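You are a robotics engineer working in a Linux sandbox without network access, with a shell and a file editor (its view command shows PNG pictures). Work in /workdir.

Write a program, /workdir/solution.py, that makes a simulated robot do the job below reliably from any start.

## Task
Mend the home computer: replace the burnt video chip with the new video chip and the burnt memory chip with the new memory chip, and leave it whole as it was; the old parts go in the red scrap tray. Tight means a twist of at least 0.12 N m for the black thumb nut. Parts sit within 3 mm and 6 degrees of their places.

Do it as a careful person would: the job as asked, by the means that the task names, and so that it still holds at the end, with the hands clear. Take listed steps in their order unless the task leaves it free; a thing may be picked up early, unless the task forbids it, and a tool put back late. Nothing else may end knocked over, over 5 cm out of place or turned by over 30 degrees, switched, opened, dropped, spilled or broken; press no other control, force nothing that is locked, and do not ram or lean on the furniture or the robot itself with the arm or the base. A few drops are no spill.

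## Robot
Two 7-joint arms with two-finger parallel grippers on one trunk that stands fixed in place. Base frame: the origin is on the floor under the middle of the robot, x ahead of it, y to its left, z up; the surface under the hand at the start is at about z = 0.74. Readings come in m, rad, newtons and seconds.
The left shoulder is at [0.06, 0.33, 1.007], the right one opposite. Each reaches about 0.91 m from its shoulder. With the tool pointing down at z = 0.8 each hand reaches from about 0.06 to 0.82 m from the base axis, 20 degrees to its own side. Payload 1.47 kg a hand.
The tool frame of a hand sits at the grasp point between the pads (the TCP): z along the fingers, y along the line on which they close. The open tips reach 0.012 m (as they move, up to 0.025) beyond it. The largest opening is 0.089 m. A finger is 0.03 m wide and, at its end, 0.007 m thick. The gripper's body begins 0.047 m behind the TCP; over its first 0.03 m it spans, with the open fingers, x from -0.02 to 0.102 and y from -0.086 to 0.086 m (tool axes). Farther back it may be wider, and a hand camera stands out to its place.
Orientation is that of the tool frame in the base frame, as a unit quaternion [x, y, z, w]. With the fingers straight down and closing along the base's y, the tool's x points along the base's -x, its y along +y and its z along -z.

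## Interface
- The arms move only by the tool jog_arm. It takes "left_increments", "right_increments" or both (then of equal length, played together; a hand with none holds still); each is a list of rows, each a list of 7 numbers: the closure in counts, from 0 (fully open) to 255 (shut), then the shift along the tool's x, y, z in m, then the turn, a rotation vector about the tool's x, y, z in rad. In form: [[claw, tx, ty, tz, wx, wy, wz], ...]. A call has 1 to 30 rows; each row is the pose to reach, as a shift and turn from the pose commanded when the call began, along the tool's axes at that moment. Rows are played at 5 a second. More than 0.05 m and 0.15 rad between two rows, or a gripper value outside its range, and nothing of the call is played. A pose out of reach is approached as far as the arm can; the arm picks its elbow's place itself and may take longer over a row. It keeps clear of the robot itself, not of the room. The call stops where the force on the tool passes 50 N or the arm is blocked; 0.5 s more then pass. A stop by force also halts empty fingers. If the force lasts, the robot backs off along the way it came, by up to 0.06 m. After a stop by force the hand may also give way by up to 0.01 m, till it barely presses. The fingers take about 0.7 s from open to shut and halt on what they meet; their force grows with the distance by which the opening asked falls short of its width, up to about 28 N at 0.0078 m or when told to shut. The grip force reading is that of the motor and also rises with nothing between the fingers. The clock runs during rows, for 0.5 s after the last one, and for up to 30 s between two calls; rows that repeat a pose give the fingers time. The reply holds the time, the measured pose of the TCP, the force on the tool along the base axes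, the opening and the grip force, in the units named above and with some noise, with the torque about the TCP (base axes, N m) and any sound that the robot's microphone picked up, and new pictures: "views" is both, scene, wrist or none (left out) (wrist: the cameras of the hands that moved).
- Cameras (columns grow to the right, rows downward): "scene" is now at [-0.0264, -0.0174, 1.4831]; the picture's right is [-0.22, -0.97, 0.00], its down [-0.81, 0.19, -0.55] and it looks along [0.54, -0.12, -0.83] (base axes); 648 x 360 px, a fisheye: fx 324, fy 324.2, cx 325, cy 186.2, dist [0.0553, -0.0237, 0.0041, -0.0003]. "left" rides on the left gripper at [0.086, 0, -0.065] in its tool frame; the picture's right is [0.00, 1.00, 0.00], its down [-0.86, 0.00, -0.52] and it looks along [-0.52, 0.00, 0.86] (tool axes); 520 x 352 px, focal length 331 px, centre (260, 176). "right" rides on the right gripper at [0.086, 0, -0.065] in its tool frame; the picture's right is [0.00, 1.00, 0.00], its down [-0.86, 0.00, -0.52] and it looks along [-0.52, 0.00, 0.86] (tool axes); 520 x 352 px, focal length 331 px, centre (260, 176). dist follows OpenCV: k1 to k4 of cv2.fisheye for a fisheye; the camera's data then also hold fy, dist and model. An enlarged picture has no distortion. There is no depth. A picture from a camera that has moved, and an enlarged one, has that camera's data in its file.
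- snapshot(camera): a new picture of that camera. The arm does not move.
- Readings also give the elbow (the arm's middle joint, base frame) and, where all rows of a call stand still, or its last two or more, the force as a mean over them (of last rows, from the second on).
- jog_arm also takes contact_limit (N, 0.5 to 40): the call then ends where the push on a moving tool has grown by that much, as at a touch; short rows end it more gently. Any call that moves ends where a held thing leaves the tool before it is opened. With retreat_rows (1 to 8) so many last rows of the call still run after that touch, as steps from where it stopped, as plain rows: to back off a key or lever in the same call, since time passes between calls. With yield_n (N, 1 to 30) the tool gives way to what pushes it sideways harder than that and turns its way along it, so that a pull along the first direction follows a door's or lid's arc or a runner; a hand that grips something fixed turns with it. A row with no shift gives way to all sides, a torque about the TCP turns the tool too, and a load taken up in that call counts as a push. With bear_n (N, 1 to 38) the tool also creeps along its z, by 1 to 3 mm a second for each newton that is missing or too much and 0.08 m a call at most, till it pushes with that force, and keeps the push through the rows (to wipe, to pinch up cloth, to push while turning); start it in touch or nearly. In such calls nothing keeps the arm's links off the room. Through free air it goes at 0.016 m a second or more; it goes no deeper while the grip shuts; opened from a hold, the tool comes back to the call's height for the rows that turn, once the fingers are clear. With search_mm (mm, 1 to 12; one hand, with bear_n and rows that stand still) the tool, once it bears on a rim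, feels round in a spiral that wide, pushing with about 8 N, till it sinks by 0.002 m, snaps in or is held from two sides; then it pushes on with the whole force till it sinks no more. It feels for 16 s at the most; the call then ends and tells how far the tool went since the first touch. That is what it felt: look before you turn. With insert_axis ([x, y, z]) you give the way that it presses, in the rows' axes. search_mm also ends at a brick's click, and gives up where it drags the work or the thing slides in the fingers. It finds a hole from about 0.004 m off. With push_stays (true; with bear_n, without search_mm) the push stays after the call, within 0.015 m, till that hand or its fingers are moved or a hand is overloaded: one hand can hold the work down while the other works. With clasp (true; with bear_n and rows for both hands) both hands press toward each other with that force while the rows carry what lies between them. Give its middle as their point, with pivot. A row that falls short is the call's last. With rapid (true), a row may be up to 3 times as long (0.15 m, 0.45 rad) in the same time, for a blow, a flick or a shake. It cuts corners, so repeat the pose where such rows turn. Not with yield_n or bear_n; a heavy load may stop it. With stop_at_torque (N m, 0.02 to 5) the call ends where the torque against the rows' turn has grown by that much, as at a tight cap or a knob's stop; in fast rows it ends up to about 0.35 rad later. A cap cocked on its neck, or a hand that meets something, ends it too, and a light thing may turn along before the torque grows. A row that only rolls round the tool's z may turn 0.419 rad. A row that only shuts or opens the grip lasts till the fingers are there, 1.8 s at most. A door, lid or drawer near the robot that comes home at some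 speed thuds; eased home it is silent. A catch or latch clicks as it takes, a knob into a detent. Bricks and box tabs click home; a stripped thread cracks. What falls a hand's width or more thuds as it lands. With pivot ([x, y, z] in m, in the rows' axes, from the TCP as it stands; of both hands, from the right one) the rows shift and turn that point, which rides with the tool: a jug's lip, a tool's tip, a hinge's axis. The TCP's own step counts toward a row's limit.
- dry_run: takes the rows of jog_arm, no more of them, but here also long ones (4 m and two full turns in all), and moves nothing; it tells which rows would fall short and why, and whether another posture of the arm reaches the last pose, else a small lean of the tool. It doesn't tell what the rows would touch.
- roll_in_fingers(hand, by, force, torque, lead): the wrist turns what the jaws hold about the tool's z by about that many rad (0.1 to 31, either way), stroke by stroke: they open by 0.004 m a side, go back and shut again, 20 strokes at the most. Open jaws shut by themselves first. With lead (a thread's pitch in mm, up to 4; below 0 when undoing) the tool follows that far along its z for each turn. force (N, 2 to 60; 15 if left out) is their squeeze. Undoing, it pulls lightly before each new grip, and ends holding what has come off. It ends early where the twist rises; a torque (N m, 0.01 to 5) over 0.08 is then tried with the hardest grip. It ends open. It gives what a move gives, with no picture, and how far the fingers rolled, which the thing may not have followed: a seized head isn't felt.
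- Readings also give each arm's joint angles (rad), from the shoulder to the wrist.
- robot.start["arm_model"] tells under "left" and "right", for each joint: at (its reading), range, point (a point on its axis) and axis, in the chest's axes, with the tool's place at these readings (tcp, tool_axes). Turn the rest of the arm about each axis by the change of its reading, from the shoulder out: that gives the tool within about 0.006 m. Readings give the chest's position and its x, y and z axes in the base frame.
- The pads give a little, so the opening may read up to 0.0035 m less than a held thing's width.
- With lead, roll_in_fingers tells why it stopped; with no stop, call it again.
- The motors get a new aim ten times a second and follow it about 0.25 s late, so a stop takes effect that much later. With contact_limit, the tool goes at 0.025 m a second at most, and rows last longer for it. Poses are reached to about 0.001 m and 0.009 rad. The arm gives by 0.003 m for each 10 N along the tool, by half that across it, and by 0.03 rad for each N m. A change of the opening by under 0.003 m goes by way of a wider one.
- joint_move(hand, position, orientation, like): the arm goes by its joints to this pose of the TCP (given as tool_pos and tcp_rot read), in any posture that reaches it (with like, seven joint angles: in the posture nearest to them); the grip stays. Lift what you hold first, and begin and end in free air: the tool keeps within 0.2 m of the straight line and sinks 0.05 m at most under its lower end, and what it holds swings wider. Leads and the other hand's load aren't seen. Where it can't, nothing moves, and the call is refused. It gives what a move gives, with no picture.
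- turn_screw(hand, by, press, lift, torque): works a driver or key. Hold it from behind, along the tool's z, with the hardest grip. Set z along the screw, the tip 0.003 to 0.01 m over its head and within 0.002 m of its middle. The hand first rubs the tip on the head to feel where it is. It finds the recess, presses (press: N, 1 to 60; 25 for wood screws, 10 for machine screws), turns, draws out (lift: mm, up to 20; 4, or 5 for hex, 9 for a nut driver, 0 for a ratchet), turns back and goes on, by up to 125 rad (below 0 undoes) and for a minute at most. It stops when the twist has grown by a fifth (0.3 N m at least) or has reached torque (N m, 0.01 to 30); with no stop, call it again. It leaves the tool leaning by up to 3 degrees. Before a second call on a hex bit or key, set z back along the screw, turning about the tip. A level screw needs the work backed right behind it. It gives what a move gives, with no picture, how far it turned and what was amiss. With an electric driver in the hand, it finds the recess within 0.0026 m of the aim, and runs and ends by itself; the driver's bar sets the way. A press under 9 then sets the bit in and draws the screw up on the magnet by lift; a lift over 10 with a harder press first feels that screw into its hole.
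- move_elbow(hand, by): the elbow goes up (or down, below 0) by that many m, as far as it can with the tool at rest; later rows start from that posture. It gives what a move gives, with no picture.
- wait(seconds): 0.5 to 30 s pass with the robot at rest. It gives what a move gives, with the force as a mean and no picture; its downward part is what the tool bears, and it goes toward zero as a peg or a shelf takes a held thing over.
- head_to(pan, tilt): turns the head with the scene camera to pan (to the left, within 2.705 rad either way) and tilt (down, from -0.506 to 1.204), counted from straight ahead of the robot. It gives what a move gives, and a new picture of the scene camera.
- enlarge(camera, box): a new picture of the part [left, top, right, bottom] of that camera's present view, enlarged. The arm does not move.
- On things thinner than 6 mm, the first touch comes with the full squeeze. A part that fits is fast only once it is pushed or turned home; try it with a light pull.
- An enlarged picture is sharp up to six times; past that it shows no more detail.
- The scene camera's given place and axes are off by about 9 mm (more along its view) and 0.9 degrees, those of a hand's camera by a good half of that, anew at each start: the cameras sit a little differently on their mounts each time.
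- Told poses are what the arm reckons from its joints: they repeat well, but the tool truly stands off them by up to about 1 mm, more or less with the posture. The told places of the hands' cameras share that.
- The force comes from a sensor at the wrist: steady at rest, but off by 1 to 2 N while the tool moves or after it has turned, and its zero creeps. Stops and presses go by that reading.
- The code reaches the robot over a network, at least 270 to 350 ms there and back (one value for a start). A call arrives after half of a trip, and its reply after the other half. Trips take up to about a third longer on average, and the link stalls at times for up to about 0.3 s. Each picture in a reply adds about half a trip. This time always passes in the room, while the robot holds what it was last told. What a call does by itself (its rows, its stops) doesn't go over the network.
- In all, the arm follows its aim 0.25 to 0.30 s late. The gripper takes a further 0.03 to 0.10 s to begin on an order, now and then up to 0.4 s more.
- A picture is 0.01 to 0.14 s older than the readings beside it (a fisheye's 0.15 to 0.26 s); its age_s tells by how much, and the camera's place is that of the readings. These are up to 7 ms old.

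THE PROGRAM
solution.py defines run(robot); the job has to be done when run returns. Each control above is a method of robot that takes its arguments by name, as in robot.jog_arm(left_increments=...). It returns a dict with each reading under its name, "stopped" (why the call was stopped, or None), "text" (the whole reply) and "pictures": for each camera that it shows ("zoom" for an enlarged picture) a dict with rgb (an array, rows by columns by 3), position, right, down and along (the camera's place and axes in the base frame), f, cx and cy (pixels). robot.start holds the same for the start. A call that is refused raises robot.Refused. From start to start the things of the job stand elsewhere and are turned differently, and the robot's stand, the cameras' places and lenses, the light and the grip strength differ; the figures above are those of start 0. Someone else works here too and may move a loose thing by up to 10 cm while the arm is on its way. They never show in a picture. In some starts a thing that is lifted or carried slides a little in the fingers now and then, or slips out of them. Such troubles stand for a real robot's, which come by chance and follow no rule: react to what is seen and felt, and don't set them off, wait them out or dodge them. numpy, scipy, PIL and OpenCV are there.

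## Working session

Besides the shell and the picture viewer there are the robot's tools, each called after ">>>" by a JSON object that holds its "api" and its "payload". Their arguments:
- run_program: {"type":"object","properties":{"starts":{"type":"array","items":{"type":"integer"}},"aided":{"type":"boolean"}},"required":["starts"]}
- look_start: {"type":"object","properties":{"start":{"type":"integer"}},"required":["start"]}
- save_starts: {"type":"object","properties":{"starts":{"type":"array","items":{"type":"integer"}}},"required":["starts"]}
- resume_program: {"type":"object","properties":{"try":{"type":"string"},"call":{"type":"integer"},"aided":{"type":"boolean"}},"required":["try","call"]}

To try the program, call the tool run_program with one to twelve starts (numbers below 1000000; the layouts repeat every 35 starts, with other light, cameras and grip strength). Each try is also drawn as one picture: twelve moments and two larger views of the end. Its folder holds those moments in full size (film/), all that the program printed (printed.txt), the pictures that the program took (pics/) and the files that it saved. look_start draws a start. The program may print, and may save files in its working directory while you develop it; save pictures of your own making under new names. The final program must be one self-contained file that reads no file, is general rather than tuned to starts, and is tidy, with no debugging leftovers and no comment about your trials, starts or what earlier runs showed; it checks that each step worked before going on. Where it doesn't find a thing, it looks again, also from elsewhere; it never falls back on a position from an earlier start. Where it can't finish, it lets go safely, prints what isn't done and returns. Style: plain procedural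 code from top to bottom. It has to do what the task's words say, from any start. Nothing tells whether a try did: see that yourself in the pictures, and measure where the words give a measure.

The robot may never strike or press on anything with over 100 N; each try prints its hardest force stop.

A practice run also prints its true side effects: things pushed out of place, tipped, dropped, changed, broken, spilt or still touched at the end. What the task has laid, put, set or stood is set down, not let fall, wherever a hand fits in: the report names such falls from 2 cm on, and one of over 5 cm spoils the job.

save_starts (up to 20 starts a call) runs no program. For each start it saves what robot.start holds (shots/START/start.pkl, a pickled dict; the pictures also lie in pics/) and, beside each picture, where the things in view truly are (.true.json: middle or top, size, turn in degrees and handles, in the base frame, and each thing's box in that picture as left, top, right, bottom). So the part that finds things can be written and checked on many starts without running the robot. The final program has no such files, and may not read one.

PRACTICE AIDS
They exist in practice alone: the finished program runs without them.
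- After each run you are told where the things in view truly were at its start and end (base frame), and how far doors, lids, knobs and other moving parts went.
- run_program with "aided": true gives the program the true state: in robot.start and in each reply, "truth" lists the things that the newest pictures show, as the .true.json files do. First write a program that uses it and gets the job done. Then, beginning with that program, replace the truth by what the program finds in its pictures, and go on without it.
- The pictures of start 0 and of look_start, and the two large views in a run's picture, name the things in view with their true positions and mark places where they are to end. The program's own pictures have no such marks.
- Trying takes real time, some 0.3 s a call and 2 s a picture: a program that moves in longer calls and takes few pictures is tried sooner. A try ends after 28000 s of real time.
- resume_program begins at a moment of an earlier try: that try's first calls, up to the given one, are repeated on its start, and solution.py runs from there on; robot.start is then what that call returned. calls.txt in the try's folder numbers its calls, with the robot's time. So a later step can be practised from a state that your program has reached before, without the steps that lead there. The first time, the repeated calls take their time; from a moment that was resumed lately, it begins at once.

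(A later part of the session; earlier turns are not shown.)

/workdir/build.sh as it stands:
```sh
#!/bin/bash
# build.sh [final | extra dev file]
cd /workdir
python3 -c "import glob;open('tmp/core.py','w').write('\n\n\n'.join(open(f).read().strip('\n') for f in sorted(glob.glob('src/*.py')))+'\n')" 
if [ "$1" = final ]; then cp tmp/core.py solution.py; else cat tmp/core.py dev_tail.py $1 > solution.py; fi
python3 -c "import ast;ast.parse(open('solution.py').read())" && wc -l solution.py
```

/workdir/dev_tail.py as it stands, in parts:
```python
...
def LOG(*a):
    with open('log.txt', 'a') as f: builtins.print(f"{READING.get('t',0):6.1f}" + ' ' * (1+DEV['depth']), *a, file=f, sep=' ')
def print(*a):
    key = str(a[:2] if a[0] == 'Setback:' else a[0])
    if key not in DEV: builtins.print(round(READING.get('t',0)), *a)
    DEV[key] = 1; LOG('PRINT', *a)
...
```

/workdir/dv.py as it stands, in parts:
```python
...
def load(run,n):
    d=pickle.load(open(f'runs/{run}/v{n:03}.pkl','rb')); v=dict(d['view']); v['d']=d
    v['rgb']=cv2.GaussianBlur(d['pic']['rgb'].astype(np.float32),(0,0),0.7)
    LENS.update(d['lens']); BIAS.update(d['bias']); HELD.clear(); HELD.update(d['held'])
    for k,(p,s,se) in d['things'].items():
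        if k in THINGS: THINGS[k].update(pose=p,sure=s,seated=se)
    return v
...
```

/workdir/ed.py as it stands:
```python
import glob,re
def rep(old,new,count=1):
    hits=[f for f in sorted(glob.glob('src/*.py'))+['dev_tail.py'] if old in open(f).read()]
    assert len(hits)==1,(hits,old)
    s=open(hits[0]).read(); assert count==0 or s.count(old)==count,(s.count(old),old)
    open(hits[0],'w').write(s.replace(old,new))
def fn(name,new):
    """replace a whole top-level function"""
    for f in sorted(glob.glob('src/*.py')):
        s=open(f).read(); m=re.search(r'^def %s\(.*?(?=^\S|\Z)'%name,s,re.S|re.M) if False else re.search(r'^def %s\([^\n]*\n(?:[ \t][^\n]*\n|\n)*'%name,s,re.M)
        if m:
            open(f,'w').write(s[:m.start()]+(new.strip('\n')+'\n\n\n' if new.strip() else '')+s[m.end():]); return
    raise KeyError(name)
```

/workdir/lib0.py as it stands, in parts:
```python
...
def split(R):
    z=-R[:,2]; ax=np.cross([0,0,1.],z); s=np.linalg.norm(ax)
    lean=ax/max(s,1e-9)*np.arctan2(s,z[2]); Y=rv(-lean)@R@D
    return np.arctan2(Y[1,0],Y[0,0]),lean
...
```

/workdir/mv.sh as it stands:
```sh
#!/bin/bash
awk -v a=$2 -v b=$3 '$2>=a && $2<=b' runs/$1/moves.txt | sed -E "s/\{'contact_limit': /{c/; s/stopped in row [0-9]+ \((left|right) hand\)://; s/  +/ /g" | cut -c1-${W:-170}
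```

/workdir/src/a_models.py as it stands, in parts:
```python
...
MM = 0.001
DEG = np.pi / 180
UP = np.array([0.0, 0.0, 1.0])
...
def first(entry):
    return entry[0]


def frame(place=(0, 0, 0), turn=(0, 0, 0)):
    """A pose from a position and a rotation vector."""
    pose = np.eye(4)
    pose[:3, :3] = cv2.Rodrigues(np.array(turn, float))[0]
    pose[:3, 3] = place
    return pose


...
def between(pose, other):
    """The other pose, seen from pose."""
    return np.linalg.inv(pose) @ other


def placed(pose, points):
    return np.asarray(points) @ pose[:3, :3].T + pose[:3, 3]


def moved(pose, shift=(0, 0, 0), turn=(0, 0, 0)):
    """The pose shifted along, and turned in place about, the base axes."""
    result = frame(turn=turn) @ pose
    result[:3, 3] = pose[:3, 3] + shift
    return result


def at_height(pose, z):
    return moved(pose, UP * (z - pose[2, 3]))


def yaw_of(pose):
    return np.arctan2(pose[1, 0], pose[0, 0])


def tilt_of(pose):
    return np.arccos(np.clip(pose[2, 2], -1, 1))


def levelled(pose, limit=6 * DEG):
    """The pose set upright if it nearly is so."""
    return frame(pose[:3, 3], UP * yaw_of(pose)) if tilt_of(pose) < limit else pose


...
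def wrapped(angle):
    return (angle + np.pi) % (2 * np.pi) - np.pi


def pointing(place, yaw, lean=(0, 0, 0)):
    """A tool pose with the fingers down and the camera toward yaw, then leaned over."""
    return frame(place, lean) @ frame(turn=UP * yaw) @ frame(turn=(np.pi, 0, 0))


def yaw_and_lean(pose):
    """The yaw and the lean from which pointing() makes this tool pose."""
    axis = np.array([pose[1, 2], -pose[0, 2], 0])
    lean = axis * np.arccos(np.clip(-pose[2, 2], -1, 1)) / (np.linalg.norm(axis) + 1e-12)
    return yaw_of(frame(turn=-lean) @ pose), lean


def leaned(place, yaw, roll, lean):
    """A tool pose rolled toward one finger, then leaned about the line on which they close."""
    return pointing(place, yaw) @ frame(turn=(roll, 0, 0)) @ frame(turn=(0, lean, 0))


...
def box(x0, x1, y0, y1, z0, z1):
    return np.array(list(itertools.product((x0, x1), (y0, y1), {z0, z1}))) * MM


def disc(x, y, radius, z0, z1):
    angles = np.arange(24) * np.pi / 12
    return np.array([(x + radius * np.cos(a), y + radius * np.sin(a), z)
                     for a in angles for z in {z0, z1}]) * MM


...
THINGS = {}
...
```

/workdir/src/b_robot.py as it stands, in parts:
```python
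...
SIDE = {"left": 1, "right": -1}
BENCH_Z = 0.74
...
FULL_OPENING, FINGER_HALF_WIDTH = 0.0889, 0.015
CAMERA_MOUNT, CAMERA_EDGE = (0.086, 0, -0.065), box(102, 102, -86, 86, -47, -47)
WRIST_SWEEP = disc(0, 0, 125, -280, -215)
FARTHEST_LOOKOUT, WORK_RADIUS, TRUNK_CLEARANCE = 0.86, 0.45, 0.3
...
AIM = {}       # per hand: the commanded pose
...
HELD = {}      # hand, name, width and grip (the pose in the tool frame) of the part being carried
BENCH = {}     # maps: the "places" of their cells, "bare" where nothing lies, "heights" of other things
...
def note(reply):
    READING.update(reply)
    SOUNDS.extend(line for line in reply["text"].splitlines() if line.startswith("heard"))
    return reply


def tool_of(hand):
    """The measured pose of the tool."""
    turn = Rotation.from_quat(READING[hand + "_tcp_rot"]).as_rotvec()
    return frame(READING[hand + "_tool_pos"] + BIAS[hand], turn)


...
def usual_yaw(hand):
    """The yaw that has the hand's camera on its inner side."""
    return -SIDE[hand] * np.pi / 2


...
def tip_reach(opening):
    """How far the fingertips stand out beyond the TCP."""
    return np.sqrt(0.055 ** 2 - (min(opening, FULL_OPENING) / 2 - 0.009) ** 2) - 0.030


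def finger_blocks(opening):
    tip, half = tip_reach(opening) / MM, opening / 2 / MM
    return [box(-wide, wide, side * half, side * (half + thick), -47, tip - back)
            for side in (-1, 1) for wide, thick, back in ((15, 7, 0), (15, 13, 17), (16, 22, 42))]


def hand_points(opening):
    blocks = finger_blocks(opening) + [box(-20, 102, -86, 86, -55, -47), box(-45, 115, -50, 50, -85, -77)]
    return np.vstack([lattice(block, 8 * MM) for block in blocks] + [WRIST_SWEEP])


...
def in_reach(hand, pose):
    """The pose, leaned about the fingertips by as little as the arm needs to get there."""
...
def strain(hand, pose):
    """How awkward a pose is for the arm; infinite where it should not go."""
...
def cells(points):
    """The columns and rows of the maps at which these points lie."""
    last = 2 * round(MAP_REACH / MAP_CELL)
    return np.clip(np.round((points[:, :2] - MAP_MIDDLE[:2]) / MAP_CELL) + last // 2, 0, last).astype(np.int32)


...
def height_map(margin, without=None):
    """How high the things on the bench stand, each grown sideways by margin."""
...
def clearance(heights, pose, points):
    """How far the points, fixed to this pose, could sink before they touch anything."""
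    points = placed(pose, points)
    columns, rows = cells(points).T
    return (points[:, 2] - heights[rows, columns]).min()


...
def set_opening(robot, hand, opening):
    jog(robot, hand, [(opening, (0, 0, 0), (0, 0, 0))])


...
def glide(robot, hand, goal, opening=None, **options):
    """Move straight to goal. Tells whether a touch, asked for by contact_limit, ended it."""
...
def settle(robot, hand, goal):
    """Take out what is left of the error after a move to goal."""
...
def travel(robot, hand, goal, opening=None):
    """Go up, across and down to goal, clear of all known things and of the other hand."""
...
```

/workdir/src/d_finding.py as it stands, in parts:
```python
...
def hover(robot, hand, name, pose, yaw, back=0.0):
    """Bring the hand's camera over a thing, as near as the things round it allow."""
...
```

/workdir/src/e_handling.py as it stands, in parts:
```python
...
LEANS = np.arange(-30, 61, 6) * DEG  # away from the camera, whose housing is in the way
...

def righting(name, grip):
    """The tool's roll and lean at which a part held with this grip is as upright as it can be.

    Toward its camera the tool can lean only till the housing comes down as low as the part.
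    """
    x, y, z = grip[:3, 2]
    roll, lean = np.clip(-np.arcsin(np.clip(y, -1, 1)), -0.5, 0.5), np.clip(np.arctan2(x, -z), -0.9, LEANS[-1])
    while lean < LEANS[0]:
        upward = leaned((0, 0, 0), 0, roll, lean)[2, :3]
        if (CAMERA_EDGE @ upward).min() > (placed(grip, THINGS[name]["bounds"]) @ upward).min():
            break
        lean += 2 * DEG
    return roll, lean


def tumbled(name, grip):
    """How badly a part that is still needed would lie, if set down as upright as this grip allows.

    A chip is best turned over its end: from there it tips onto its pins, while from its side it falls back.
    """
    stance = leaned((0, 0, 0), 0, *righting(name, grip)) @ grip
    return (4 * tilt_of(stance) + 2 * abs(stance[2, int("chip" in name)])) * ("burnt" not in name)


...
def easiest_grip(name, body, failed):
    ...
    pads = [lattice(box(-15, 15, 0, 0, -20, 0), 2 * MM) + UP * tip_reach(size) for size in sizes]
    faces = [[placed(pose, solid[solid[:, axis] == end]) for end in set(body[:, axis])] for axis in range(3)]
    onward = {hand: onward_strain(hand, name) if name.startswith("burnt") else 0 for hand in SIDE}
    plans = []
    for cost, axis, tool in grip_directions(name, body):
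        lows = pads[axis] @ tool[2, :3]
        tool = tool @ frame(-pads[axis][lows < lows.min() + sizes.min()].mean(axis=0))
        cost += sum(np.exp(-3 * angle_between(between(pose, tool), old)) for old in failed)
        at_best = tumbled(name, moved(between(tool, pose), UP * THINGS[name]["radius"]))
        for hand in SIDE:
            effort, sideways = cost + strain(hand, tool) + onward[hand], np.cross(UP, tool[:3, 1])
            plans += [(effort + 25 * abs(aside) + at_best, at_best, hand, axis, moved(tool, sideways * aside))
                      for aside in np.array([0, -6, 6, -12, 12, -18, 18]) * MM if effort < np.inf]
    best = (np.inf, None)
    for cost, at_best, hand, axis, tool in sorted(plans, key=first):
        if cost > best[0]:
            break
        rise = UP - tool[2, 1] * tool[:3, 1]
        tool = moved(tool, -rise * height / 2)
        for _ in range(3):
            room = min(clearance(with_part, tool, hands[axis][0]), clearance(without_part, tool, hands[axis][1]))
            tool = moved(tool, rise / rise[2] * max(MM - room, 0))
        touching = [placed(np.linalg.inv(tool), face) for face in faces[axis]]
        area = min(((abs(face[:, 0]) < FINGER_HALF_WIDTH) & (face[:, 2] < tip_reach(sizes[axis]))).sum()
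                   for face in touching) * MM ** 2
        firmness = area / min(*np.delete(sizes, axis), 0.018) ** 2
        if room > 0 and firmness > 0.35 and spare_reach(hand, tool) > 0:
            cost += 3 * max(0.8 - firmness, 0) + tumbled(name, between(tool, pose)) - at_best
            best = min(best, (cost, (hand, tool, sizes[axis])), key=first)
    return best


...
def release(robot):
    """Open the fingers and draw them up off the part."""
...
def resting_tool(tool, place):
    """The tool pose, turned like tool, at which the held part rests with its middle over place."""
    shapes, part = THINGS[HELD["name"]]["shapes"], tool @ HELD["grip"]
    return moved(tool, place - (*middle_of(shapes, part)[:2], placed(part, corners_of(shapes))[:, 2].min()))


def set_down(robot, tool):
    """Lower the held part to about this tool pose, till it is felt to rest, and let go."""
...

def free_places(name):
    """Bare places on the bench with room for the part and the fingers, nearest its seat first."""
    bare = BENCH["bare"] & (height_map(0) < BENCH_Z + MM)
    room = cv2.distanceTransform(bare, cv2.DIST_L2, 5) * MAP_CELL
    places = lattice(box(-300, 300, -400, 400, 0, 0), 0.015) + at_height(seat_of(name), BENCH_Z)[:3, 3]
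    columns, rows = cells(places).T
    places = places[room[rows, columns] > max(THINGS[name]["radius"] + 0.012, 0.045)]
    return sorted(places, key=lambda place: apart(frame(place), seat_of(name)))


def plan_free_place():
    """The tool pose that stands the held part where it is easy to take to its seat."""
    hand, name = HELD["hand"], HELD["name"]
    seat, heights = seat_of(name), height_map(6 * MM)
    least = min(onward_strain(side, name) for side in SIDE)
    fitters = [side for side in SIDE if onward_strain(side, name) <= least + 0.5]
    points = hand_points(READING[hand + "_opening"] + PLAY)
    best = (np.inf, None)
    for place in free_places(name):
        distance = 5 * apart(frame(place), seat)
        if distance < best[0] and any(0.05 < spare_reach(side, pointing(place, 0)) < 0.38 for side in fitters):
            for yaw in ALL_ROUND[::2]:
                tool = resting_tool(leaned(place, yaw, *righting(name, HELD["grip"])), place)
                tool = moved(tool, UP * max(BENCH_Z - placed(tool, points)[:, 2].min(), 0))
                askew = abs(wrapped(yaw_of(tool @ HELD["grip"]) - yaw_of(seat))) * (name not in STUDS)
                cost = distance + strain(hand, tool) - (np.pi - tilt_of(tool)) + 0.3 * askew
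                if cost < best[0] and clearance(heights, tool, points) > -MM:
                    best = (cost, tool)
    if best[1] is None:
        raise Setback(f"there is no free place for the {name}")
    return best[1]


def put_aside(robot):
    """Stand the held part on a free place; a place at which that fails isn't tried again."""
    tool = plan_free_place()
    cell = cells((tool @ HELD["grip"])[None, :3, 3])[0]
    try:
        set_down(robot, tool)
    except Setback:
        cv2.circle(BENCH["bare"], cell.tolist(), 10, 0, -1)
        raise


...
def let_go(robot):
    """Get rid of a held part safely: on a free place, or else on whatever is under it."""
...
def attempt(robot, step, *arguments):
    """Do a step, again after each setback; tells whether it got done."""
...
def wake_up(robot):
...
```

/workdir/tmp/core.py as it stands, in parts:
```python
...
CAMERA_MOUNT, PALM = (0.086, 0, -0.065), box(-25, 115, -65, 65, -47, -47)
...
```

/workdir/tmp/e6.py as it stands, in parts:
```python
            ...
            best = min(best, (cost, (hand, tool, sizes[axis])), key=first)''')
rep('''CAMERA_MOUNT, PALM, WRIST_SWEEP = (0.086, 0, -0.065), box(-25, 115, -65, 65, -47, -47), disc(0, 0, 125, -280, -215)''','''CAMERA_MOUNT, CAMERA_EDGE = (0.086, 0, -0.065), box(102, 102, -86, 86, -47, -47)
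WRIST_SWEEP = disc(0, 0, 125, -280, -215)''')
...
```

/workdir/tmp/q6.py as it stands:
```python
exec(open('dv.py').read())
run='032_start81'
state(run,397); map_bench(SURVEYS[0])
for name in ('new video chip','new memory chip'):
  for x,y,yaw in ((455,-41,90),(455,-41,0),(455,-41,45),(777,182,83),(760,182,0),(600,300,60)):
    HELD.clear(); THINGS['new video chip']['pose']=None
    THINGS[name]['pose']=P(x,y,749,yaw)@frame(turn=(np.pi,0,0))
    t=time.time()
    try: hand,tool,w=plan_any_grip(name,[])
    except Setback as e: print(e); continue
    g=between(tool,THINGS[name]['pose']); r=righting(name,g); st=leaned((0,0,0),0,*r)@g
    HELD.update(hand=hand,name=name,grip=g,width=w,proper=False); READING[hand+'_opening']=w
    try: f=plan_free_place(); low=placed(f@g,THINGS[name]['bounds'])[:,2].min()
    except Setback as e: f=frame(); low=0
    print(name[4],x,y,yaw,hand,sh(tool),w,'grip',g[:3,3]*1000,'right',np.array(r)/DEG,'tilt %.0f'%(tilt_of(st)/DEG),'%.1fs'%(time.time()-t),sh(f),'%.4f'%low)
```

```bash
cd /workdir && cat > x_flip.py <<'E'

def _run(robot):
    wake_up(robot)
    attempt(robot, get_bearings)
    rng = np.random.default_rng(int(abs(robot.start['pictures']['scene']['position'][0]) * 1e7))
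    def truth(name, hand):
        note(robot.wait(seconds=0.5))
        for cam in ('scene', hand):
            r = robot.snapshot(camera=cam)
            ts = [t for t in r['truth'] if name in t['name'] and 'centre' in t and 'goal' not in t['name']]
            if ts: return ts[0]
        hover(robot, hand, name, THINGS[name]['pose'], usual_yaw(hand))
        r = robot.snapshot(camera=hand)
        return [t for t in r['truth'] if name in t['name'] and 'centre' in t and 'goal' not in t['name']][0]
    name = ('new video chip', 'new memory chip')[int(rng.uniform() < 0.65)]
    length = np.ptp(THINGS[name]['hold'][:, 0])
    attempt(robot, take, name, [])
    hand = HELD['hand']
    c = THINGS['computer']['pose'][:3, 3]
    home = min((p for p in free_places('shield') if p[0] < c[0] - 0.1), key=lambda p: np.hypot(p[0] - 0.43, p[1]))
    LOG('HOME', home * 1000)
    def flat_down(hand):
        g = HELD['grip']; up = 1 if (tool_of(hand) @ g)[2, 2] > 0 else -1
        opts = [resting_tool(moved(AIM[hand], turn=UP * (a - yaw_of(AIM[hand] @ g))), home) for a in (np.pi / 2, -np.pi / 2)]
        set_down(robot, min(opts, key=lambda t: strain(hand, t)))
    flat_down(hand)
    for k in range(26):
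        try:
            t = truth(name, hand)
            if 30 < t['tilt'] < 150:
                p = np.array(t['centre']); p[2] = t['foot_top_z'][1] + 0.017
                travel(robot, hand, pointing(p - [0, 0.03, 0], 0.0 + SIDE[hand] * 0.0), 0.0)
                glide(robot, hand, moved(AIM[hand], (0, 0.04, 0)))
                glide(robot, hand, moved(AIM[hand], UP * 0.05))
                continue
            over = t['tilt'] > 90
            pose = frame(t['centre'], UP * t['yaw'] * DEG) @ frame(turn=(np.pi * over, 0, 0)) @ frame(-UP * 4.5 * MM)
            THINGS[name].update(pose=pose, sure=True)
            recentre = abs(t['centre'][0] - home[0]) > 0.03 or abs(t['centre'][1] - home[1]) > 0.05 or abs(np.cos(t['yaw'] * DEG)) > 0.3
            alpha = 0 if recentre else rng.choice([60, 64]) * DEG if over else 60 * DEG
            L = length / 2 if recentre else length - 0.011
            opts = []
            for h in SIDE:
                for yaw in (t['yaw'] * DEG, t['yaw'] * DEG + np.pi):
                    tool = leaned((0, 0, 0), yaw, 0, alpha)
                    d = np.array([np.cos(yaw), np.sin(yaw), 0])
                    corner = placed(tool, (-0.015 * (not recentre), 0, tip_reach(0.016)))
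                    tool = moved(tool, np.array([*t['centre'][:2], BENCH_Z + 1.2 * MM]) + d * (length / 2 - L) - corner)
                    if clearance(height_map(2 * MM, name), tool, hand_points(0.026)) > 0:
                        opts.append((strain(h, tool), h, tool))
            cost, hand, tool = min(opts, key=first)
            travel(robot, hand, moved(tool, UP * 0.02), 0.026)
            for _ in range(3):
                if not glide(robot, hand, tool, contact_limit=5): settle(robot, hand, tool); break
                if tool_of(hand)[2, 3] < tool[2, 3] + 2 * MM: break
            grip = between(tool_of(hand), pose)
            set_opening(robot, hand, 0.0)
            HELD.update(hand=hand, name=name, grip=grip, width=0.016, proper=False)
            glide(robot, hand, moved(AIM[hand], UP * 0.016))
            if recentre:
                flat_down(hand); continue
            top = 49 if 'video' in name else 43
            beta = (rng.uniform(top - 14, top) if over else top) * DEG
            yaw = yaw_and_lean(tool)[0]
            down = resting_tool(leaned(home, yaw, 0, -beta), home - 0.02 * np.array([np.cos(yaw), np.sin(yaw), 0]))
            travel(robot, hand, moved(down, UP * 0.02))
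            for _ in range(3):
                if glide(robot, hand, moved(down, -UP * 0.004), contact_limit=3.5) and tool_of(hand)[2, 3] < down[2, 3] + 2 * MM: break
            dz = tool_of(hand)[2, 3] - down[2, 3]; tilt = tilt_of(tool_of(hand) @ grip) / DEG
            release(robot)
            t = truth(name, hand)
            LOG('FLIP', name, 'over' if over else 'up', 'alpha %.0f beta %.0f tilt %.1f dz %.1f =>' % (alpha / DEG, beta / DEG, tilt, dz / MM), t['tilt'], t['foot_top_z'], hand)
        except (Setback, robot.Refused) as e:
            print('Setback:', e); let_go(robot)
E
sed -i 's/def tumbled(name, grip)/def unsteadiness(name, grip)/; s/= tumbled(name/= unsteadiness(name/; s/+ tumbled(name/+ unsteadiness(name/' src/e_handling.py; ./build.sh x_flip.py; python3 - <<'E'
import json,glob
for s in range(706,741):
    for f in glob.glob(f'/workdir/shots/{s}/pics/*scene*.true.json')[:1]:
        d=json.load(open(f)); d=d if isinstance(d,list) else d.get('things',d)
        print(s%35,[[round(x,2) for x in t['centre'][:2]] for t in d if 'tin shield' in t['name'] and 'centre' in t][:1],end='; ')
E
```

```text
2007 solution.py
6 [[0.56, -0.08]]; 19 [[0.61, -0.08]]; 20 [[0.61, 0.12]]; 34 [[0.56, 0.07]]; 
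```

>>> {"api": "run_program", "payload": {"starts": [102,71,19,20,36,54,55,67], "aided": true}}

```text
start 102: the program ran to its end; ended at 741 s after 425 calls; force stops 0; side effects: none; picture: runs/033_start102/film.png
truly, at the start (base frame, m): tin shield middle [0.665, -0.082, 0.777], turned -90.0 degrees; new video chip middle [0.65, 0.073, 0.745], turned -62.0 degrees; new memory chip middle [0.523, -0.202, 0.745], turned -43.0 degrees; sound chip middle [0.627, -0.196, 0.758], turned -90.0 degrees; system chip middle [0.663, -0.196, 0.758], turned -90.0 degrees; black thumb nut middle [0.713, -0.02, 0.791], turned -90.0 degrees; black thumb nut middle [0.713, -0.144, 0.791], turned -90.0 degrees; black thumb nut middle [0.617, -0.144, 0.791], turned -90.0 degrees; scrap top [0.84, -0.185, 0.744], turned -90.0 degrees
truly, at the end (base frame, m): tin shield middle [0.665, -0.082, 0.777], turned -90.0 degrees; new video chip middle [0.65, 0.073, 0.745], turned -62.0 degrees; new memory chip middle [0.426, -0.085, 0.745], turned 91.0 degrees; sound chip middle [0.627, -0.196, 0.758], turned -90.0 degrees; system chip middle [0.663, -0.196, 0.758], turned -90.0 degrees; black thumb nut middle [0.713, -0.144, 0.791], turned -90.0 degrees; black thumb nut middle [0.617, -0.144, 0.791], turned -90.0 degrees; folded black t-shirt middle [0.492, 0.741, 0.775], turned -89.0 degrees; yellow cloth middle [0.663, 0.455, 0.76], its own corners [[0.559, 0.498, 0.75], [0.601, 0.416, 0.741], [0.716, 0.366, 0.741], [0.685, 0.523, 0.742]], 23% lying open; stall tray middle [0.555, 0.745, 0.754], turned -90.0 degrees; folded black t-shirt middle [0.502, 0.745, 0.754], turned -91.0 degrees; sticker box middle [0.815, 0.66, 0.755], turned -95.0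 degrees; badge tin middle [0.82, 0.745, 0.753], turned -90.0 degrees; control panel middle [0.69, -0.385, 0.753], turned 0.0 degrees; boxed game middle [0.815, 0.83, 0.777], turned -86.0 degrees; chip pad middle [0.84, -0.045, 0.744], turned -90.0 degrees

start 71: the program ran to its end; ended at 705 s after 431 calls; force stops 0; side effects: none; picture: runs/033_start71/film.png
truly, at the start (base frame, m): tin shield middle [0.665, 0.068, 0.777], turned -90.0 degrees; new video chip middle [0.501, 0.001, 0.745], turned -175.0 degrees; new memory chip middle [0.735, 0.258, 0.745], turned -81.0 degrees; sound chip middle [0.627, -0.046, 0.758], turned -90.0 degrees; system chip middle [0.663, -0.046, 0.758], turned -90.0 degrees; black thumb nut middle [0.713, 0.13, 0.791], turned -90.0 degrees; black thumb nut middle [0.713, 0.006, 0.791], turned -90.0 degrees; black thumb nut middle [0.617, 0.006, 0.791], turned -90.0 degrees; scrap top [0.824, -0.019, 0.744], turned 15.0 degrees; control panel middle [0.69, -0.235, 0.753], turned 0.0 degrees; panel rest middle [0.69, -0.235, 0.746], turned 0.0 degrees
truly, at the end (base frame, m): tin shield middle [0.665, 0.068, 0.777], turned -90.0 degrees; new video chip middle [0.501, 0.001, 0.745], turned -175.0 degrees; new memory chip middle [0.511, 0.072, 0.745], turned -90.0 degrees; sound chip middle [0.627, -0.046, 0.758], turned -90.0 degrees; system chip middle [0.663, -0.046, 0.758], turned -90.0 degrees; black thumb nut middle [0.713, 0.006, 0.791], turned -90.0 degrees; black thumb nut middle [0.617, 0.006, 0.791], turned -90.0 degrees; scrap top [0.824, -0.019, 0.744], turned 15.0 degrees; arcade stick case middle [0.665, -0.48, 0.771], turned -90.0 degrees; chip pad middle [0.84, 0.105, 0.744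], turned -90.0 degrees; red scrap tray middle [0.824, -0.019, 0.751], turned 15.0 degrees; encoder board middle [0.825, -0.455, 0.745], turned -90.0 degrees; control panel middle [0.69, -0.235, 0.753], turned 0.0 degrees; panel rest middle [0.69, -0.235, 0.746], turned 0.0 degrees; ball top middle [0.885, -0.58, 0.756], turned 90.0 degrees; lever unit middle [0.825, -0.355, 0.781], turned -90.0 degrees
170 Setback: the left arm did not get to its goal
309 Setback: the new memory chip slipped out of the fingers

start 19: the program ran to its end; ended at 708 s after 434 calls; force stops 0; side effects: none; picture: runs/033_start19/film.png
truly, at the start (base frame, m): tin shield middle [0.615, -0.082, 0.777], turned -90.0 degrees; new video chip middle [0.859, -0.006, 0.745], turned 95.0 degrees; new memory chip middle [0.69, 0.045, 0.745], turned 1.0 degrees; sound chip middle [0.577, -0.196, 0.758], turned -90.0 degrees; system chip middle [0.613, -0.196, 0.758], turned -90.0 degrees; black thumb nut middle [0.663, -0.02, 0.791], turned -90.0 degrees; black thumb nut middle [0.663, -0.144, 0.791], turned -90.0 degrees; black thumb nut middle [0.567, -0.144, 0.791], turned -90.0 degrees; scrap top [0.79, -0.185, 0.744], turned -90.0 degrees; control panel middle [0.64, -0.385, 0.753], turned 0.0 degrees; panel rest middle [0.64, -0.385, 0.746], turned 0.0 degrees; yellow cloth middle [0.613, 0.455, 0.76], its own corners [[0.509, 0.498, 0.75], [0.551, 0.416, 0.741], [0.666, 0.366, 0.741], [0.635, 0.523, 0.742]], 23% lying open
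truly, at the end (base frame, m): tin shield middle [0.615, -0.082, 0.777], turned -90.0 degrees; new memory chip middle [0.404, -0.076, 0.758], turned -86.0 degrees; sound chip middle [0.577, -0.196, 0.758], turned -90.0 degrees; system chip middle [0.613, -0.196, 0.758], turned -90.0 degrees; black thumb nut middle [0.663, -0.02, 0.791], turned -90.0 degrees; black thumb nut middle [0.663, -0.144, 0.791], turned -90.0 degrees; black thumb nut middle [0.567, -0.144, 0.791], turned -90.0 degrees; scrap top [0.79, -0.185, 0.744], turned -90.0 degrees; arcade stick case middle [0.615, -0.63, 0.771], turned -90.0 degrees; control panel middle [0.64, -0.385, 0.753], turned 0.0 degrees; panel rest middle [0.64, -0.385, 0.746], turned 0.0 degrees; encoder board middle [0.775, -0.605, 0.745], turned -90.0 degrees; lever unit middle [0.775, -0.505, 0.781], turned -90.0 degrees; thumb nut middle [0.775, -0.685, 0.748], turned 90.0 degrees; thumb nut middle [0.775, -0.74, 0.748], turned 90.0 degrees; dust washer middle [0.81, -0.425, 0.751], turned 90.0 degrees

start 20: the program ran to its end; ended at 711 s after 436 calls; force stops 0; side effects: none; picture: runs/033_start20/film.png
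truly, at the start (base frame, m): tin shield middle [0.615, 0.118, 0.777], turned -90.0 degrees; new video chip middle [0.85, 0.154, 0.745], turned -53.0 degrees; new memory chip middle [0.719, 0.242, 0.745], turned 107.0 degrees; sound chip middle [0.577, 0.004, 0.758], turned -90.0 degrees; system chip middle [0.613, 0.004, 0.758], turned -90.0 degrees; black thumb nut middle [0.663, 0.18, 0.791], turned -90.0 degrees; black thumb nut middle [0.663, 0.056, 0.791], turned -90.0 degrees; black thumb nut middle [0.567, 0.056, 0.791], turned -90.0 degrees; scrap top [0.774, 0.011, 0.744], turned 29.0 degrees; control panel middle [0.64, -0.185, 0.753], turned 0.0 degrees; panel rest middle [0.64, -0.185, 0.746], turned 0.0 degrees
truly, at the end (base frame, m): tin shield middle [0.615, 0.118, 0.777], turned -90.0 degrees; new video chip middle [0.85, 0.154, 0.745], turned -53.0 degrees; new memory chip middle [0.405, -0.004, 0.745], turned -91.0 degrees; sound chip middle [0.577, 0.004, 0.758], turned -90.0 degrees; system chip middle [0.613, 0.004, 0.758], turned -90.0 degrees; black thumb nut middle [0.663, 0.18, 0.791], turned -90.0 degrees; black thumb nut middle [0.663, 0.056, 0.791], turned -90.0 degrees; black thumb nut middle [0.567, 0.056, 0.791], turned -90.0 degrees; scrap top [0.774, 0.011, 0.744], turned 29.0 degrees; yellow cloth middle [0.613, 0.655, 0.76], its own corners [[0.509, 0.698, 0.75], [0.551, 0.616, 0.741], [0.666, 0.566, 0.741], [0.635, 0.723, 0.742]], 23% lying open; control panel middle [0.64, -0.185, 0.753], turned 0.0 degrees; panel rest middle [0.64, -0.185, 0.746], turned 0.0 degrees; red scrap tray middle [0.774, 0.011, 0.751], turned 29.0 degrees; chip pad middle [0.79, 0.155, 0.744], turned -90.0 degrees; folded black t-shirt middle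 [0.442, 0.94, 0.775], turned -89.0 degrees; stall tray middle [0.505, 0.945, 0.754], turned -90.0 degrees

start 36: the program ran to its end; ended at 922 s after 548 calls; force stops 0; side effects: none; picture: runs/033_start36/film.png
truly, at the start (base frame, m): tin shield middle [0.665, 0.068, 0.777], turned -90.0 degrees; new video chip middle [0.501, 0.001, 0.745], turned -175.0 degrees; new memory chip middle [0.735, 0.258, 0.745], turned -81.0 degrees; sound chip middle [0.627, -0.046, 0.758], turned -90.0 degrees; system chip middle [0.663, -0.046, 0.758], turned -90.0 degrees; black thumb nut middle [0.713, 0.13, 0.791], turned -90.0 degrees; black thumb nut middle [0.713, 0.006, 0.791], turned -90.0 degrees; black thumb nut middle [0.617, 0.006, 0.791], turned -90.0 degrees; scrap top [0.824, -0.019, 0.744], turned 15.0 degrees
truly, at the end (base frame, m): tin shield middle [0.665, 0.068, 0.777], turned -90.0 degrees; new video chip middle [0.501, 0.001, 0.745], turned -175.0 degrees; new memory chip middle [0.423, -0.124, 0.745], turned -90.0 degrees; sound chip middle [0.627, -0.046, 0.758], turned -90.0 degrees; system chip middle [0.663, -0.046, 0.758], turned -90.0 degrees; black thumb nut middle [0.713, 0.006, 0.791], turned -90.0 degrees; black thumb nut middle [0.617, 0.006, 0.791], turned -90.0 degrees; arcade stick case middle [0.665, -0.48, 0.771], turned -90.0 degrees; control panel middle [0.69, -0.235, 0.753], turned 0.0 degrees; panel rest middle [0.69, -0.235, 0.746], turned 0.0 degrees; encoder board middle [0.825, -0.455, 0.745], turned -90.0 degrees; ball top middle [0.885, -0.58, 0.756], turned 90.0 degrees; lever unit middle [0.825, -0.355, 0.781], turned -90.0 degrees; red scrap tray middle [0.824, -0.019, 0.751],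 turned 15.0 degrees
175 Setback: the left arm did not get to its goal

start 54: the program ran to its end; ended at 571 s after 320 calls; force stops 0; side effects: none; picture: runs/033_start54/film.png
truly, at the start (base frame, m): tin shield middle [0.615, -0.082, 0.777], turned -90.0 degrees; new video chip middle [0.859, -0.006, 0.745], turned 95.0 degrees; new memory chip middle [0.69, 0.045, 0.745], turned 1.0 degrees; sound chip middle [0.577, -0.196, 0.758], turned -90.0 degrees; system chip middle [0.613, -0.196, 0.758], turned -90.0 degrees; black thumb nut middle [0.663, -0.02, 0.791], turned -90.0 degrees; black thumb nut middle [0.663, -0.144, 0.791], turned -90.0 degrees; black thumb nut middle [0.567, -0.144, 0.791], turned -90.0 degrees; scrap top [0.79, -0.185, 0.744], turned -90.0 degrees; control panel middle [0.64, -0.385, 0.753], turned 0.0 degrees; panel rest middle [0.64, -0.385, 0.746], turned 0.0 degrees; chip pad middle [0.79, -0.045, 0.744], turned -90.0 degrees
truly, at the end (base frame, m): 
201 Setback: the right arm did not get to its goal
570 Traceback (most recent call last):
  File "solution.py", line 1931, in run
    try: _run(Proxy(robot))
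         ~~~~^^^^^^^^^^^^^^
  File "solution.py", line 1962, in _run
    t = truth(name, hand)
  File "solution.py", line 1947, in truth
    return [t for t in r['truth'] if name in t['name'] and 'centre' in t and 'goal' not in t['name']][0]
           ~~~~~~~~~~~~~~~~~~~~~~~~~~~~~~~~~~~~~~~~~~~~~~~~~~~~~~~~~~~~~~~~~~~~~~~~~~~~~~~~~~~~~~~~~~^^^
IndexError: list index out of range

start 55: the program ran to its end; ended at 652 s after 407 calls; force stops 0; side effects: none; picture: runs/033_start55/film.png
truly, at the start (base frame, m): tin shield middle [0.615, 0.118, 0.777], turned -90.0 degrees; new video chip middle [0.85, 0.154, 0.745], turned -53.0 degrees; new memory chip middle [0.719, 0.242, 0.745], turned 107.0 degrees; sound chip middle [0.577, 0.004, 0.758], turned -90.0 degrees; system chip middle [0.613, 0.004, 0.758], turned -90.0 degrees; black thumb nut middle [0.663, 0.18, 0.791], turned -90.0 degrees; black thumb nut middle [0.663, 0.056, 0.791], turned -90.0 degrees; black thumb nut middle [0.567, 0.056, 0.791], turned -90.0 degrees; scrap top [0.774, 0.011, 0.744], turned 29.0 degrees; control panel middle [0.64, -0.185, 0.753], turned 0.0 degrees; panel rest middle [0.64, -0.185, 0.746], turned 0.0 degrees
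truly, at the end (base frame, m): tin shield middle [0.615, 0.118, 0.777], turned -90.0 degrees; new memory chip middle [0.405, -0.01, 0.757], turned 90.0 degrees; sound chip middle [0.577, 0.004, 0.758], turned -90.0 degrees; system chip middle [0.613, 0.004, 0.758], turned -90.0 degrees; black thumb nut middle [0.663, 0.056, 0.791], turned -90.0 degrees; black thumb nut middle [0.567, 0.056, 0.791], turned -90.0 degrees; scrap top [0.774, 0.011, 0.744], turned 29.0 degrees; arcade stick case middle [0.615, -0.43, 0.771], turned -90.0 degrees; control panel middle [0.64, -0.185, 0.753], turned 0.0 degrees; panel rest middle [0.64, -0.185, 0.746], turned 0.0 degrees; thumb nut middle [0.775, -0.54, 0.748], turned 90.0 degrees; ball top middle [0.835, -0.53, 0.756], turned 90.0 degrees; encoder board middle [0.775, -0.405, 0.745], turned -90.0 degrees; red scrap tray middle [0.774, 0.011, 0.751], turned 29.0 degrees; lever unit middle [0.775, -0.305, 0.781], turned -90.0 degrees; chip pad middle [0.79, 0.155, 0.744], turned -90.0 degrees

start 67: the program ran to its end; ended at 897 s after 549 calls; force stops 0; side effects: none; picture: runs/033_start67/film.png
truly, at the start (base frame, m): tin shield middle [0.665, -0.082, 0.777], turned -90.0 degrees; new video chip middle [0.65, 0.073, 0.745], turned -62.0 degrees; new memory chip middle [0.523, -0.202, 0.745], turned -43.0 degrees; sound chip middle [0.627, -0.196, 0.758], turned -90.0 degrees; system chip middle [0.663, -0.196, 0.758], turned -90.0 degrees; black thumb nut middle [0.713, -0.02, 0.791], turned -90.0 degrees; black thumb nut middle [0.713, -0.144, 0.791], turned -90.0 degrees; black thumb nut middle [0.617, -0.144, 0.791], turned -90.0 degrees; scrap top [0.84, -0.185, 0.744], turned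 -90.0 degrees
truly, at the end (base frame, m): tin shield middle [0.665, -0.082, 0.777], turned -90.0 degrees; new video chip middle [0.425, -0.096, 0.745], turned -90.0 degrees; new memory chip middle [0.523, -0.202, 0.745], turned -43.0 degrees; sound chip middle [0.627, -0.196, 0.758], turned -90.0 degrees; system chip middle [0.663, -0.196, 0.758], turned -90.0 degrees; black thumb nut middle [0.713, -0.144, 0.791], turned -90.0 degrees; black thumb nut middle [0.617, -0.144, 0.791], turned -90.0 degrees; scrap top [0.84, -0.185, 0.744], turned -90.0 degrees; arcade stick case middle [0.665, -0.63, 0.771], turned -90.0 degrees; control panel middle [0.69, -0.385, 0.753], turned 0.0 degrees; panel rest middle [0.69, -0.385, 0.746], turned 0.0 degrees; encoder board middle [0.825, -0.605, 0.745], turned -90.0 degrees; lever unit middle [0.825, -0.505, 0.781], turned -90.0 degrees; thumb nut middle [0.825, -0.685, 0.748], turned 90.0 degrees; thumb nut middle [0.825, -0.74, 0.748], turned 90.0 degrees; dust washer middle [0.86, -0.425, 0.751], turned 90.0 degrees
186 Setback: the left arm did not get to its goal
```

```bash
cd /workdir && grep -h FLIP runs/033_*/log.txt | awk '{print $4,$6,$8,$12,$14,$16}' | python3 -c "
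import sys,collections
D=collections.defaultdict(list)
for l in sys.stdin:
    k,o,a,t,dz,r=l.split(); D[k,o].append((float(t),a,dz,r))
for k in D: print(k,' '.join('%.0f>%s'%(t,r) for t,a,dz,r in sorted(D[k])), 'dz',sorted(float(x[2]) for x in D[k])[::6])
"; grep -h "!!" runs/033_*/log.txt | sed -E 's/.*hand out of reach[^(]*\(row [0-9]+:/ /; s/short by.*//' | sort | uniq -c; W=250 ./mv.sh 033_start71 160 180;
```

```text
('memory', 'up') 103>180 103>180 103>180 103>180 103>180 103>180 103>180 103>180 103>180 103>180 103>180 103>180 103>180 104>180 dz [-2.3, -0.7, 0.1]
('memory', 'over') 73>77 73>77 74>77 74>77 75>77 75>77 75>77 76>77 76>77 77>77 77>77 77>77 77>77 77>77 77>77 78>77 78>77 78>77 79>77 79>77 79>77 80>77 80>77 80>77 80>77 80>77 80>77 80>77 81>77 81>77 81>77 81>77 82>77 82>77 83>77 83>77 83>90 84>90 86>90 86>90 86>90 86>90 86>90 86>90 87>90 87>90 87>90 87>90 88>90 89>90 90>90 90>90 90>90 91>90 dz [-2.4, -2.0, -1.5, -1.2, -1.0, -0.9, -0.7, -0.3, -0.1]
('video', 'up') 109>180 109>180 109>180 109>180 109>180 109>180 dz [-1.4]
('video', 'over') 72>0 73>0 74>0 77>77 78>0 79>0 dz [-1.1]
      3   joint 6 at its end (1 is at the shoulder); 
      1   joint 7 at its end (1 is at the shoulder); 
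    158   the arm is stretched; 
76 163.0 l 13 255 (423.6 -127.6 815.7 y-87.1 t-38.8) F [0.4, -0.3, 0.0] Mz 0.04 op 0.016 28.0 j 1.3 1.2 -0.6 0.7 0.1 1.8 -0.7 
77 164.2 l 1 255 (424.1 -128.3 796.0 y-87.6 t-39.0) F [0.2, -0.3, -0.1] Mz 0.01 op 0.016 28.1 j 1.2 1.3 -0.6 0.6 0.1 1.8 -0.7 
78 165.4 l 2 255 {c3.5} (423.6 -127.2 788.5 y-88.3 t-40.0) F [0.1, 0.0, -0.2] Mz 0.02 op 0.016 28.0 j 1.2 1.4 -0.6 0.4 0.2 2.0 -0.7 left hand out of reach, approached as far as the arm can: row 1 (row 1: the arm is stretched; short by 0.006 m and 0.0
79 166.5 l 1 255 {c3.5} (423.4 -127.6 787.7 y-88.3 t-40.0) F [0.1, -0.2, -0.1] Mz 0.01 op 0.016 27.8 j 1.2 1.4 -0.6 0.4 0.2 2.0 -0.7 left hand out of reach, approached as far as the arm can: row 1 (row 1: the arm is stretched; short by 0.017 m and 0.
80 167.5 l 1 255 {c3.5} (422.4 -126.6 786.8 y-88.3 t-40.4) F [-0.1, 0.0, -0.1] Mz -0.01 op 0.016 28.1 j 1.2 1.4 -0.6 0.4 0.2 2.0 -0.7 left hand out of reach, approached as far as the arm can: row 1 (row 1: the arm is stretched; short by 0.016 m and 0
81 168.6 l 1 255 {c3.5} (422.7 -125.7 785.9 y-88.7 t-40.4) F [0.2, -0.1, -0.1] Mz 0.02 op 0.016 28.4 j 1.2 1.4 -0.6 0.4 0.2 2.0 -0.7 left hand out of reach, approached as far as the arm can: row 1 (row 1: the arm is stretched; short by 0.016 m and 0.
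82 169.7 l 1 255 {c3.5} (421.6 -125.8 784.5 y-88.7 t-40.3) F [0.2, 0.3, 0.0] Mz 0.02 op 0.016 28.5 j 1.2 1.4 -0.6 0.4 0.2 2.0 -0.7 left hand out of reach, approached as far as the arm can: row 1 (row 1: the arm is stretched; short by 0.015 m and 0.05
83 171.0 l 2 255 (420.9 -124.4 814.4 y-88.0 t-39.4) F [0.0, 0.1, -0.2] Mz 0.0 op 0.016 28.2 j 1.2 1.2 -0.5 0.7 0.1 1.8 -0.7 
84 174.5 l 13 255 (511.0 95.3 822.4 y-90.1 t-59.9) F [-0.1, 0.4, -0.6] Mz 0.03 op 0.016 28.4 j 0.4 0.4 -0.3 2.2 1.4 1.2 -2.5 
85 177.9 l 3 255 {c3.5} (511.4 96.1 765.9 y-89.9 t-59.9) F [-0.1, 0.2, 0.5] Mz 0.06 op 0.016 27.6 j 0.3 0.6 -0.2 2.1 1.5 1.2 -2.6 TOUCH
86 179.2 l 1 175 (511.3 96.0 765.9 y-89.7 t-60.0) F [-0.4, 0.2, 0.0] Mz 0.05 op 0.028 0.1 j 0.3 0.6 -0.2 2.1 1.5 1.2 -2.6 
```

```bash
cd /workdir && cat > tmp/e7.py <<'E'
from ed import *
fn('righting','''def righting(name, grip):
    """The tool's roll and lean at which a part held with this grip is as upright as it can be.

    Toward its camera the tool can lean only till the palm comes down as low as the part.
    """
    x, y, z = grip[:3, 2]
    roll, lean = np.clip(-np.arcsin(np.clip(y, -1, 1)), -0.5, 0.5), np.clip(np.arctan2(x, -z), -0.9, LEANS[-1])
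    while lean < LEANS[0]:
        upward = leaned((0, 0, 0), 0, roll, lean)[2, :3]
        if (PALM @ upward).min() > (placed(grip, THINGS[name]["bounds"]) @ upward).min():
            break
        lean = min(lean + 4 * DEG, LEANS[0])
    return roll, lean
''')
fn('unsteadiness','''def unsteadiness(name, grip, width):
    """How badly a part that is still needed would lie, and how far fall, if set down with this grip.

    A chip is best turned over by way of its end, for it does not stay on its side.
    """
    tool = leaned((0, 0, 0), 0, *righting(name, grip))
    stance = tool @ grip
    fall = placed(stance, THINGS[name]["bounds"])[:, 2].min() - placed(tool, finger_blocks(width))[..., 2].min()
    return (4 * tilt_of(stance) + 2 * abs(stance[2, int("chip" in name)]) + 80 * max(fall, 0)) * ("burnt" not in name)
''')
rep('''UP * THINGS[name]["radius"]))''','''UP * THINGS[name]["radius"]), sizes[axis])''')
rep('''unsteadiness(name, moved(between(tool, pose), UP * THINGS[name]["radius"]), sizes[axis])''','''unsteadiness(name, moved(between(tool, pose), UP * 0.03), sizes[axis])''')
rep('''unsteadiness(name, between(tool, pose)) - at_best''','''unsteadiness(name, between(tool, pose), sizes[axis]) - at_best''')
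rep('''CAMERA_MOUNT, CAMERA_EDGE = (0.086, 0, -0.065), box(102, 102, -86, 86, -47, -47)
WRIST_SWEEP = disc(0, 0, 125, -280, -215)''','''CAMERA_MOUNT, PALM, WRIST_SWEEP = (0.086, 0, -0.065), box(-25, 115, -65, 65, -47, -47), disc(0, 0, 125, -280, -215)''')
fn('put_aside','''def tip_over(robot, hand, name):
    """With the shut fingers, nudge a chip that stands on end onto its pins."""
    thing = THINGS[name]
    way, top = -thing["pose"][:3, 2] * [1, 1, 0], placed(thing["pose"], thing["bounds"])[:, 2].max()
    yaw = usual_yaw(hand) + wrapped(4 * np.arctan2(way[1], way[0])) / 4
    behind = pointing(at_height(thing["pose"], top - 8 * MM + tip_reach(0))[:3, 3] - 0.03 * way, yaw)
    travel(robot, hand, behind, 0.0)
    glide(robot, hand, in_reach(hand, moved(behind, 0.04 * way)), contact_limit=8)
    thing["pose"] = at_height(moved(levelled(thing["pose"], np.inf), thing["radius"] * way), BENCH_Z)


def put_aside(robot):
    """Stand the held part on a free place; a place at which that fails isn't tried again."""
    hand, name, tool = HELD["hand"], HELD["name"], plan_free_place()
    stance = tool @ HELD["grip"]
    try:
        set_down(robot, tool)
    except Setback:
        cv2.circle(BENCH["bare"], cells(stance[None, :3, 3])[0].tolist(), 10, 0, -1)
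        raise
    if "chip" in name and abs(stance[2, 0]) > 0.85:
        tip_over(robot, hand, name)
''')
E
PYTHONPATH=. python3 tmp/e7.py; python3 tmp/q6.py
```

```text
v 455 -41 90 left [455.   -24.19 766.49 -90.   120.  ] 0.016 grip [-6.74  0.   23.3 ] right [  0.   -39.57] tilt 80 1.4s [ 508.42   71.06  778.32 -120.    140.43] 0.7395
v 455 -41 0 left [451.78 -41.   770.14 180.   150.  ] 0.016 grip [ 7.78 -0.   19.92] right [ 0. 60.] tilt 90 1.3s [507.84  70.05 768.72  60.   120.  ] 0.7400
v 455 -41 45 left [457.28 -38.72 770.14  45.   150.  ] 0.016 grip [ 7.78  0.   19.92] right [-0. 60.] tilt 90 1.3s [505.66 132.71 768.72 -90.   120.  ] 0.7400
v 777 182 83 left [776.12 198.78 767.43 -87.   120.  ] 0.016 grip [-7.56 -0.   23.77] right [  0.   -39.57] tilt 80 1.1s [ 507.95   70.25  779.16 -120.    140.43] 0.7395
v 760 182 0 left [761.45 182.   770.03   0.   144.  ] 0.016 grip [-13.54   0.    16.17] right [ -0.   -35.57] tilt 108 1.3s [ 508.32   70.88  772.32 -120.    144.43] 0.7400
no grip reaches the new video chip
m 455 -41 90 left [455.   -18.19 766.49 -90.   120.  ] 0.016 grip [-3.74  0.   28.49] right [  0.   -39.57] tilt 80 1.4s [ 496.92   86.82  776.84 -120.    140.43] 0.7395
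m 455 -41 0 left [445.78 -41.   770.14 180.   150.  ] 0.016 grip [ 2.58  0.   22.92] right [ 0. 60.] tilt 90 1.3s [496.83 101.48 767.22  60.   120.  ] 0.7400
m 455 -41 45 left [461.52 -34.48 770.14  45.   150.  ] 0.016 grip [ 2.58  0.   22.92] right [-0. 60.] tilt 90 1.3s [509.65 149.33 767.22 -90.   120.  ] 0.7400
m 777 182 83 left [776.83 185.22 770.14  93.   150.  ] 0.016 grip [ 7.78  0.   19.92] right [ 0. 60.] tilt 90 1.0s [487.45 110.87 765.42  30.   120.  ] 0.7431
m 760 182 0 left [761.45 182.   770.03   0.   144.  ] 0.016 grip [-13.54   0.    16.17] right [ -0.   -31.57] tilt 112 1.4s [ 497.58   87.96  769.03 -120.    148.43] 0.7423
no grip reaches the new memory chip
```

```bash
cd /workdir && cat > tmp/e8.py <<'E'
from ed import *
rep('''    if "chip" in name and abs(stance[2, 0]) > 0.85:''','''    if "chip" in name and abs(stance[2, 0]) > 0.85 and tilt_of(stance) < 97 * DEG:''')
rep('''def free_places(name):
    """Bare places on the bench with room for the part and the fingers, nearest its seat first."""
''','''def free_places(name, stance):
    """Bare places on the bench with room for the fingers and for the part to tip, nearest its seat first."""
    size = max(THINGS[name]["radius"], np.ptp(placed(stance, THINGS[name]["bounds"])[:, 2]), 0.033)
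''')
rep('''room[rows, columns] > max(THINGS[name]["radius"] + 0.012, 0.045)]''','''room[rows, columns] > size + 0.012]''')
rep('''    best = (np.inf, None)
    for place in free_places(name):''','''    roll, lean = righting(name, HELD["grip"])
    best = (np.inf, None)
    for place in free_places(name, leaned((0, 0, 0), 0, roll, lean) @ HELD["grip"]):''')
rep('''resting_tool(leaned(place, yaw, *righting(name, HELD["grip"])), place)''','''resting_tool(leaned(place, yaw, roll, lean), place)''')
E
PYTHONPATH=. python3 tmp/e8.py; python3 tmp/q6.py | head -3; sed -i "s/^P_SLIP = .*/P_SLIP = {'nut': 0.02, 'shield': 0.1, 'sink': 0.3, 'clock': 0.25, 'burnt': 0.02, 'new': 0.35}/" x_slip.py; ./build.sh x_slip.py; python3 lint.py
```

```text
v 455 -41 90 left [455.   -24.19 766.49 -90.   120.  ] 0.016 grip [-6.74  0.   23.3 ] right [  0.   -39.57] tilt 80 1.2s [ 478.42  100.69  778.32 -120.    140.43] 0.7395
v 455 -41 0 left [451.78 -41.   770.14 180.   150.  ] 0.016 grip [ 7.78 -0.   19.92] right [ 0. 60.] tilt 90 1.2s [477.84  99.68 768.72  60.   120.  ] 0.7400
v 455 -41 45 left [457.28 -38.72 770.14  45.   150.  ] 0.016 grip [ 7.78  0.   19.92] right [-0. 60.] tilt 90 1.2s [490.66 132.71 768.72 -90.   120.  ] 0.7400
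1975 solution.py
match_pins unused {'score'}
[]
blank runs 0 'the computer is shut again.")\n'
```

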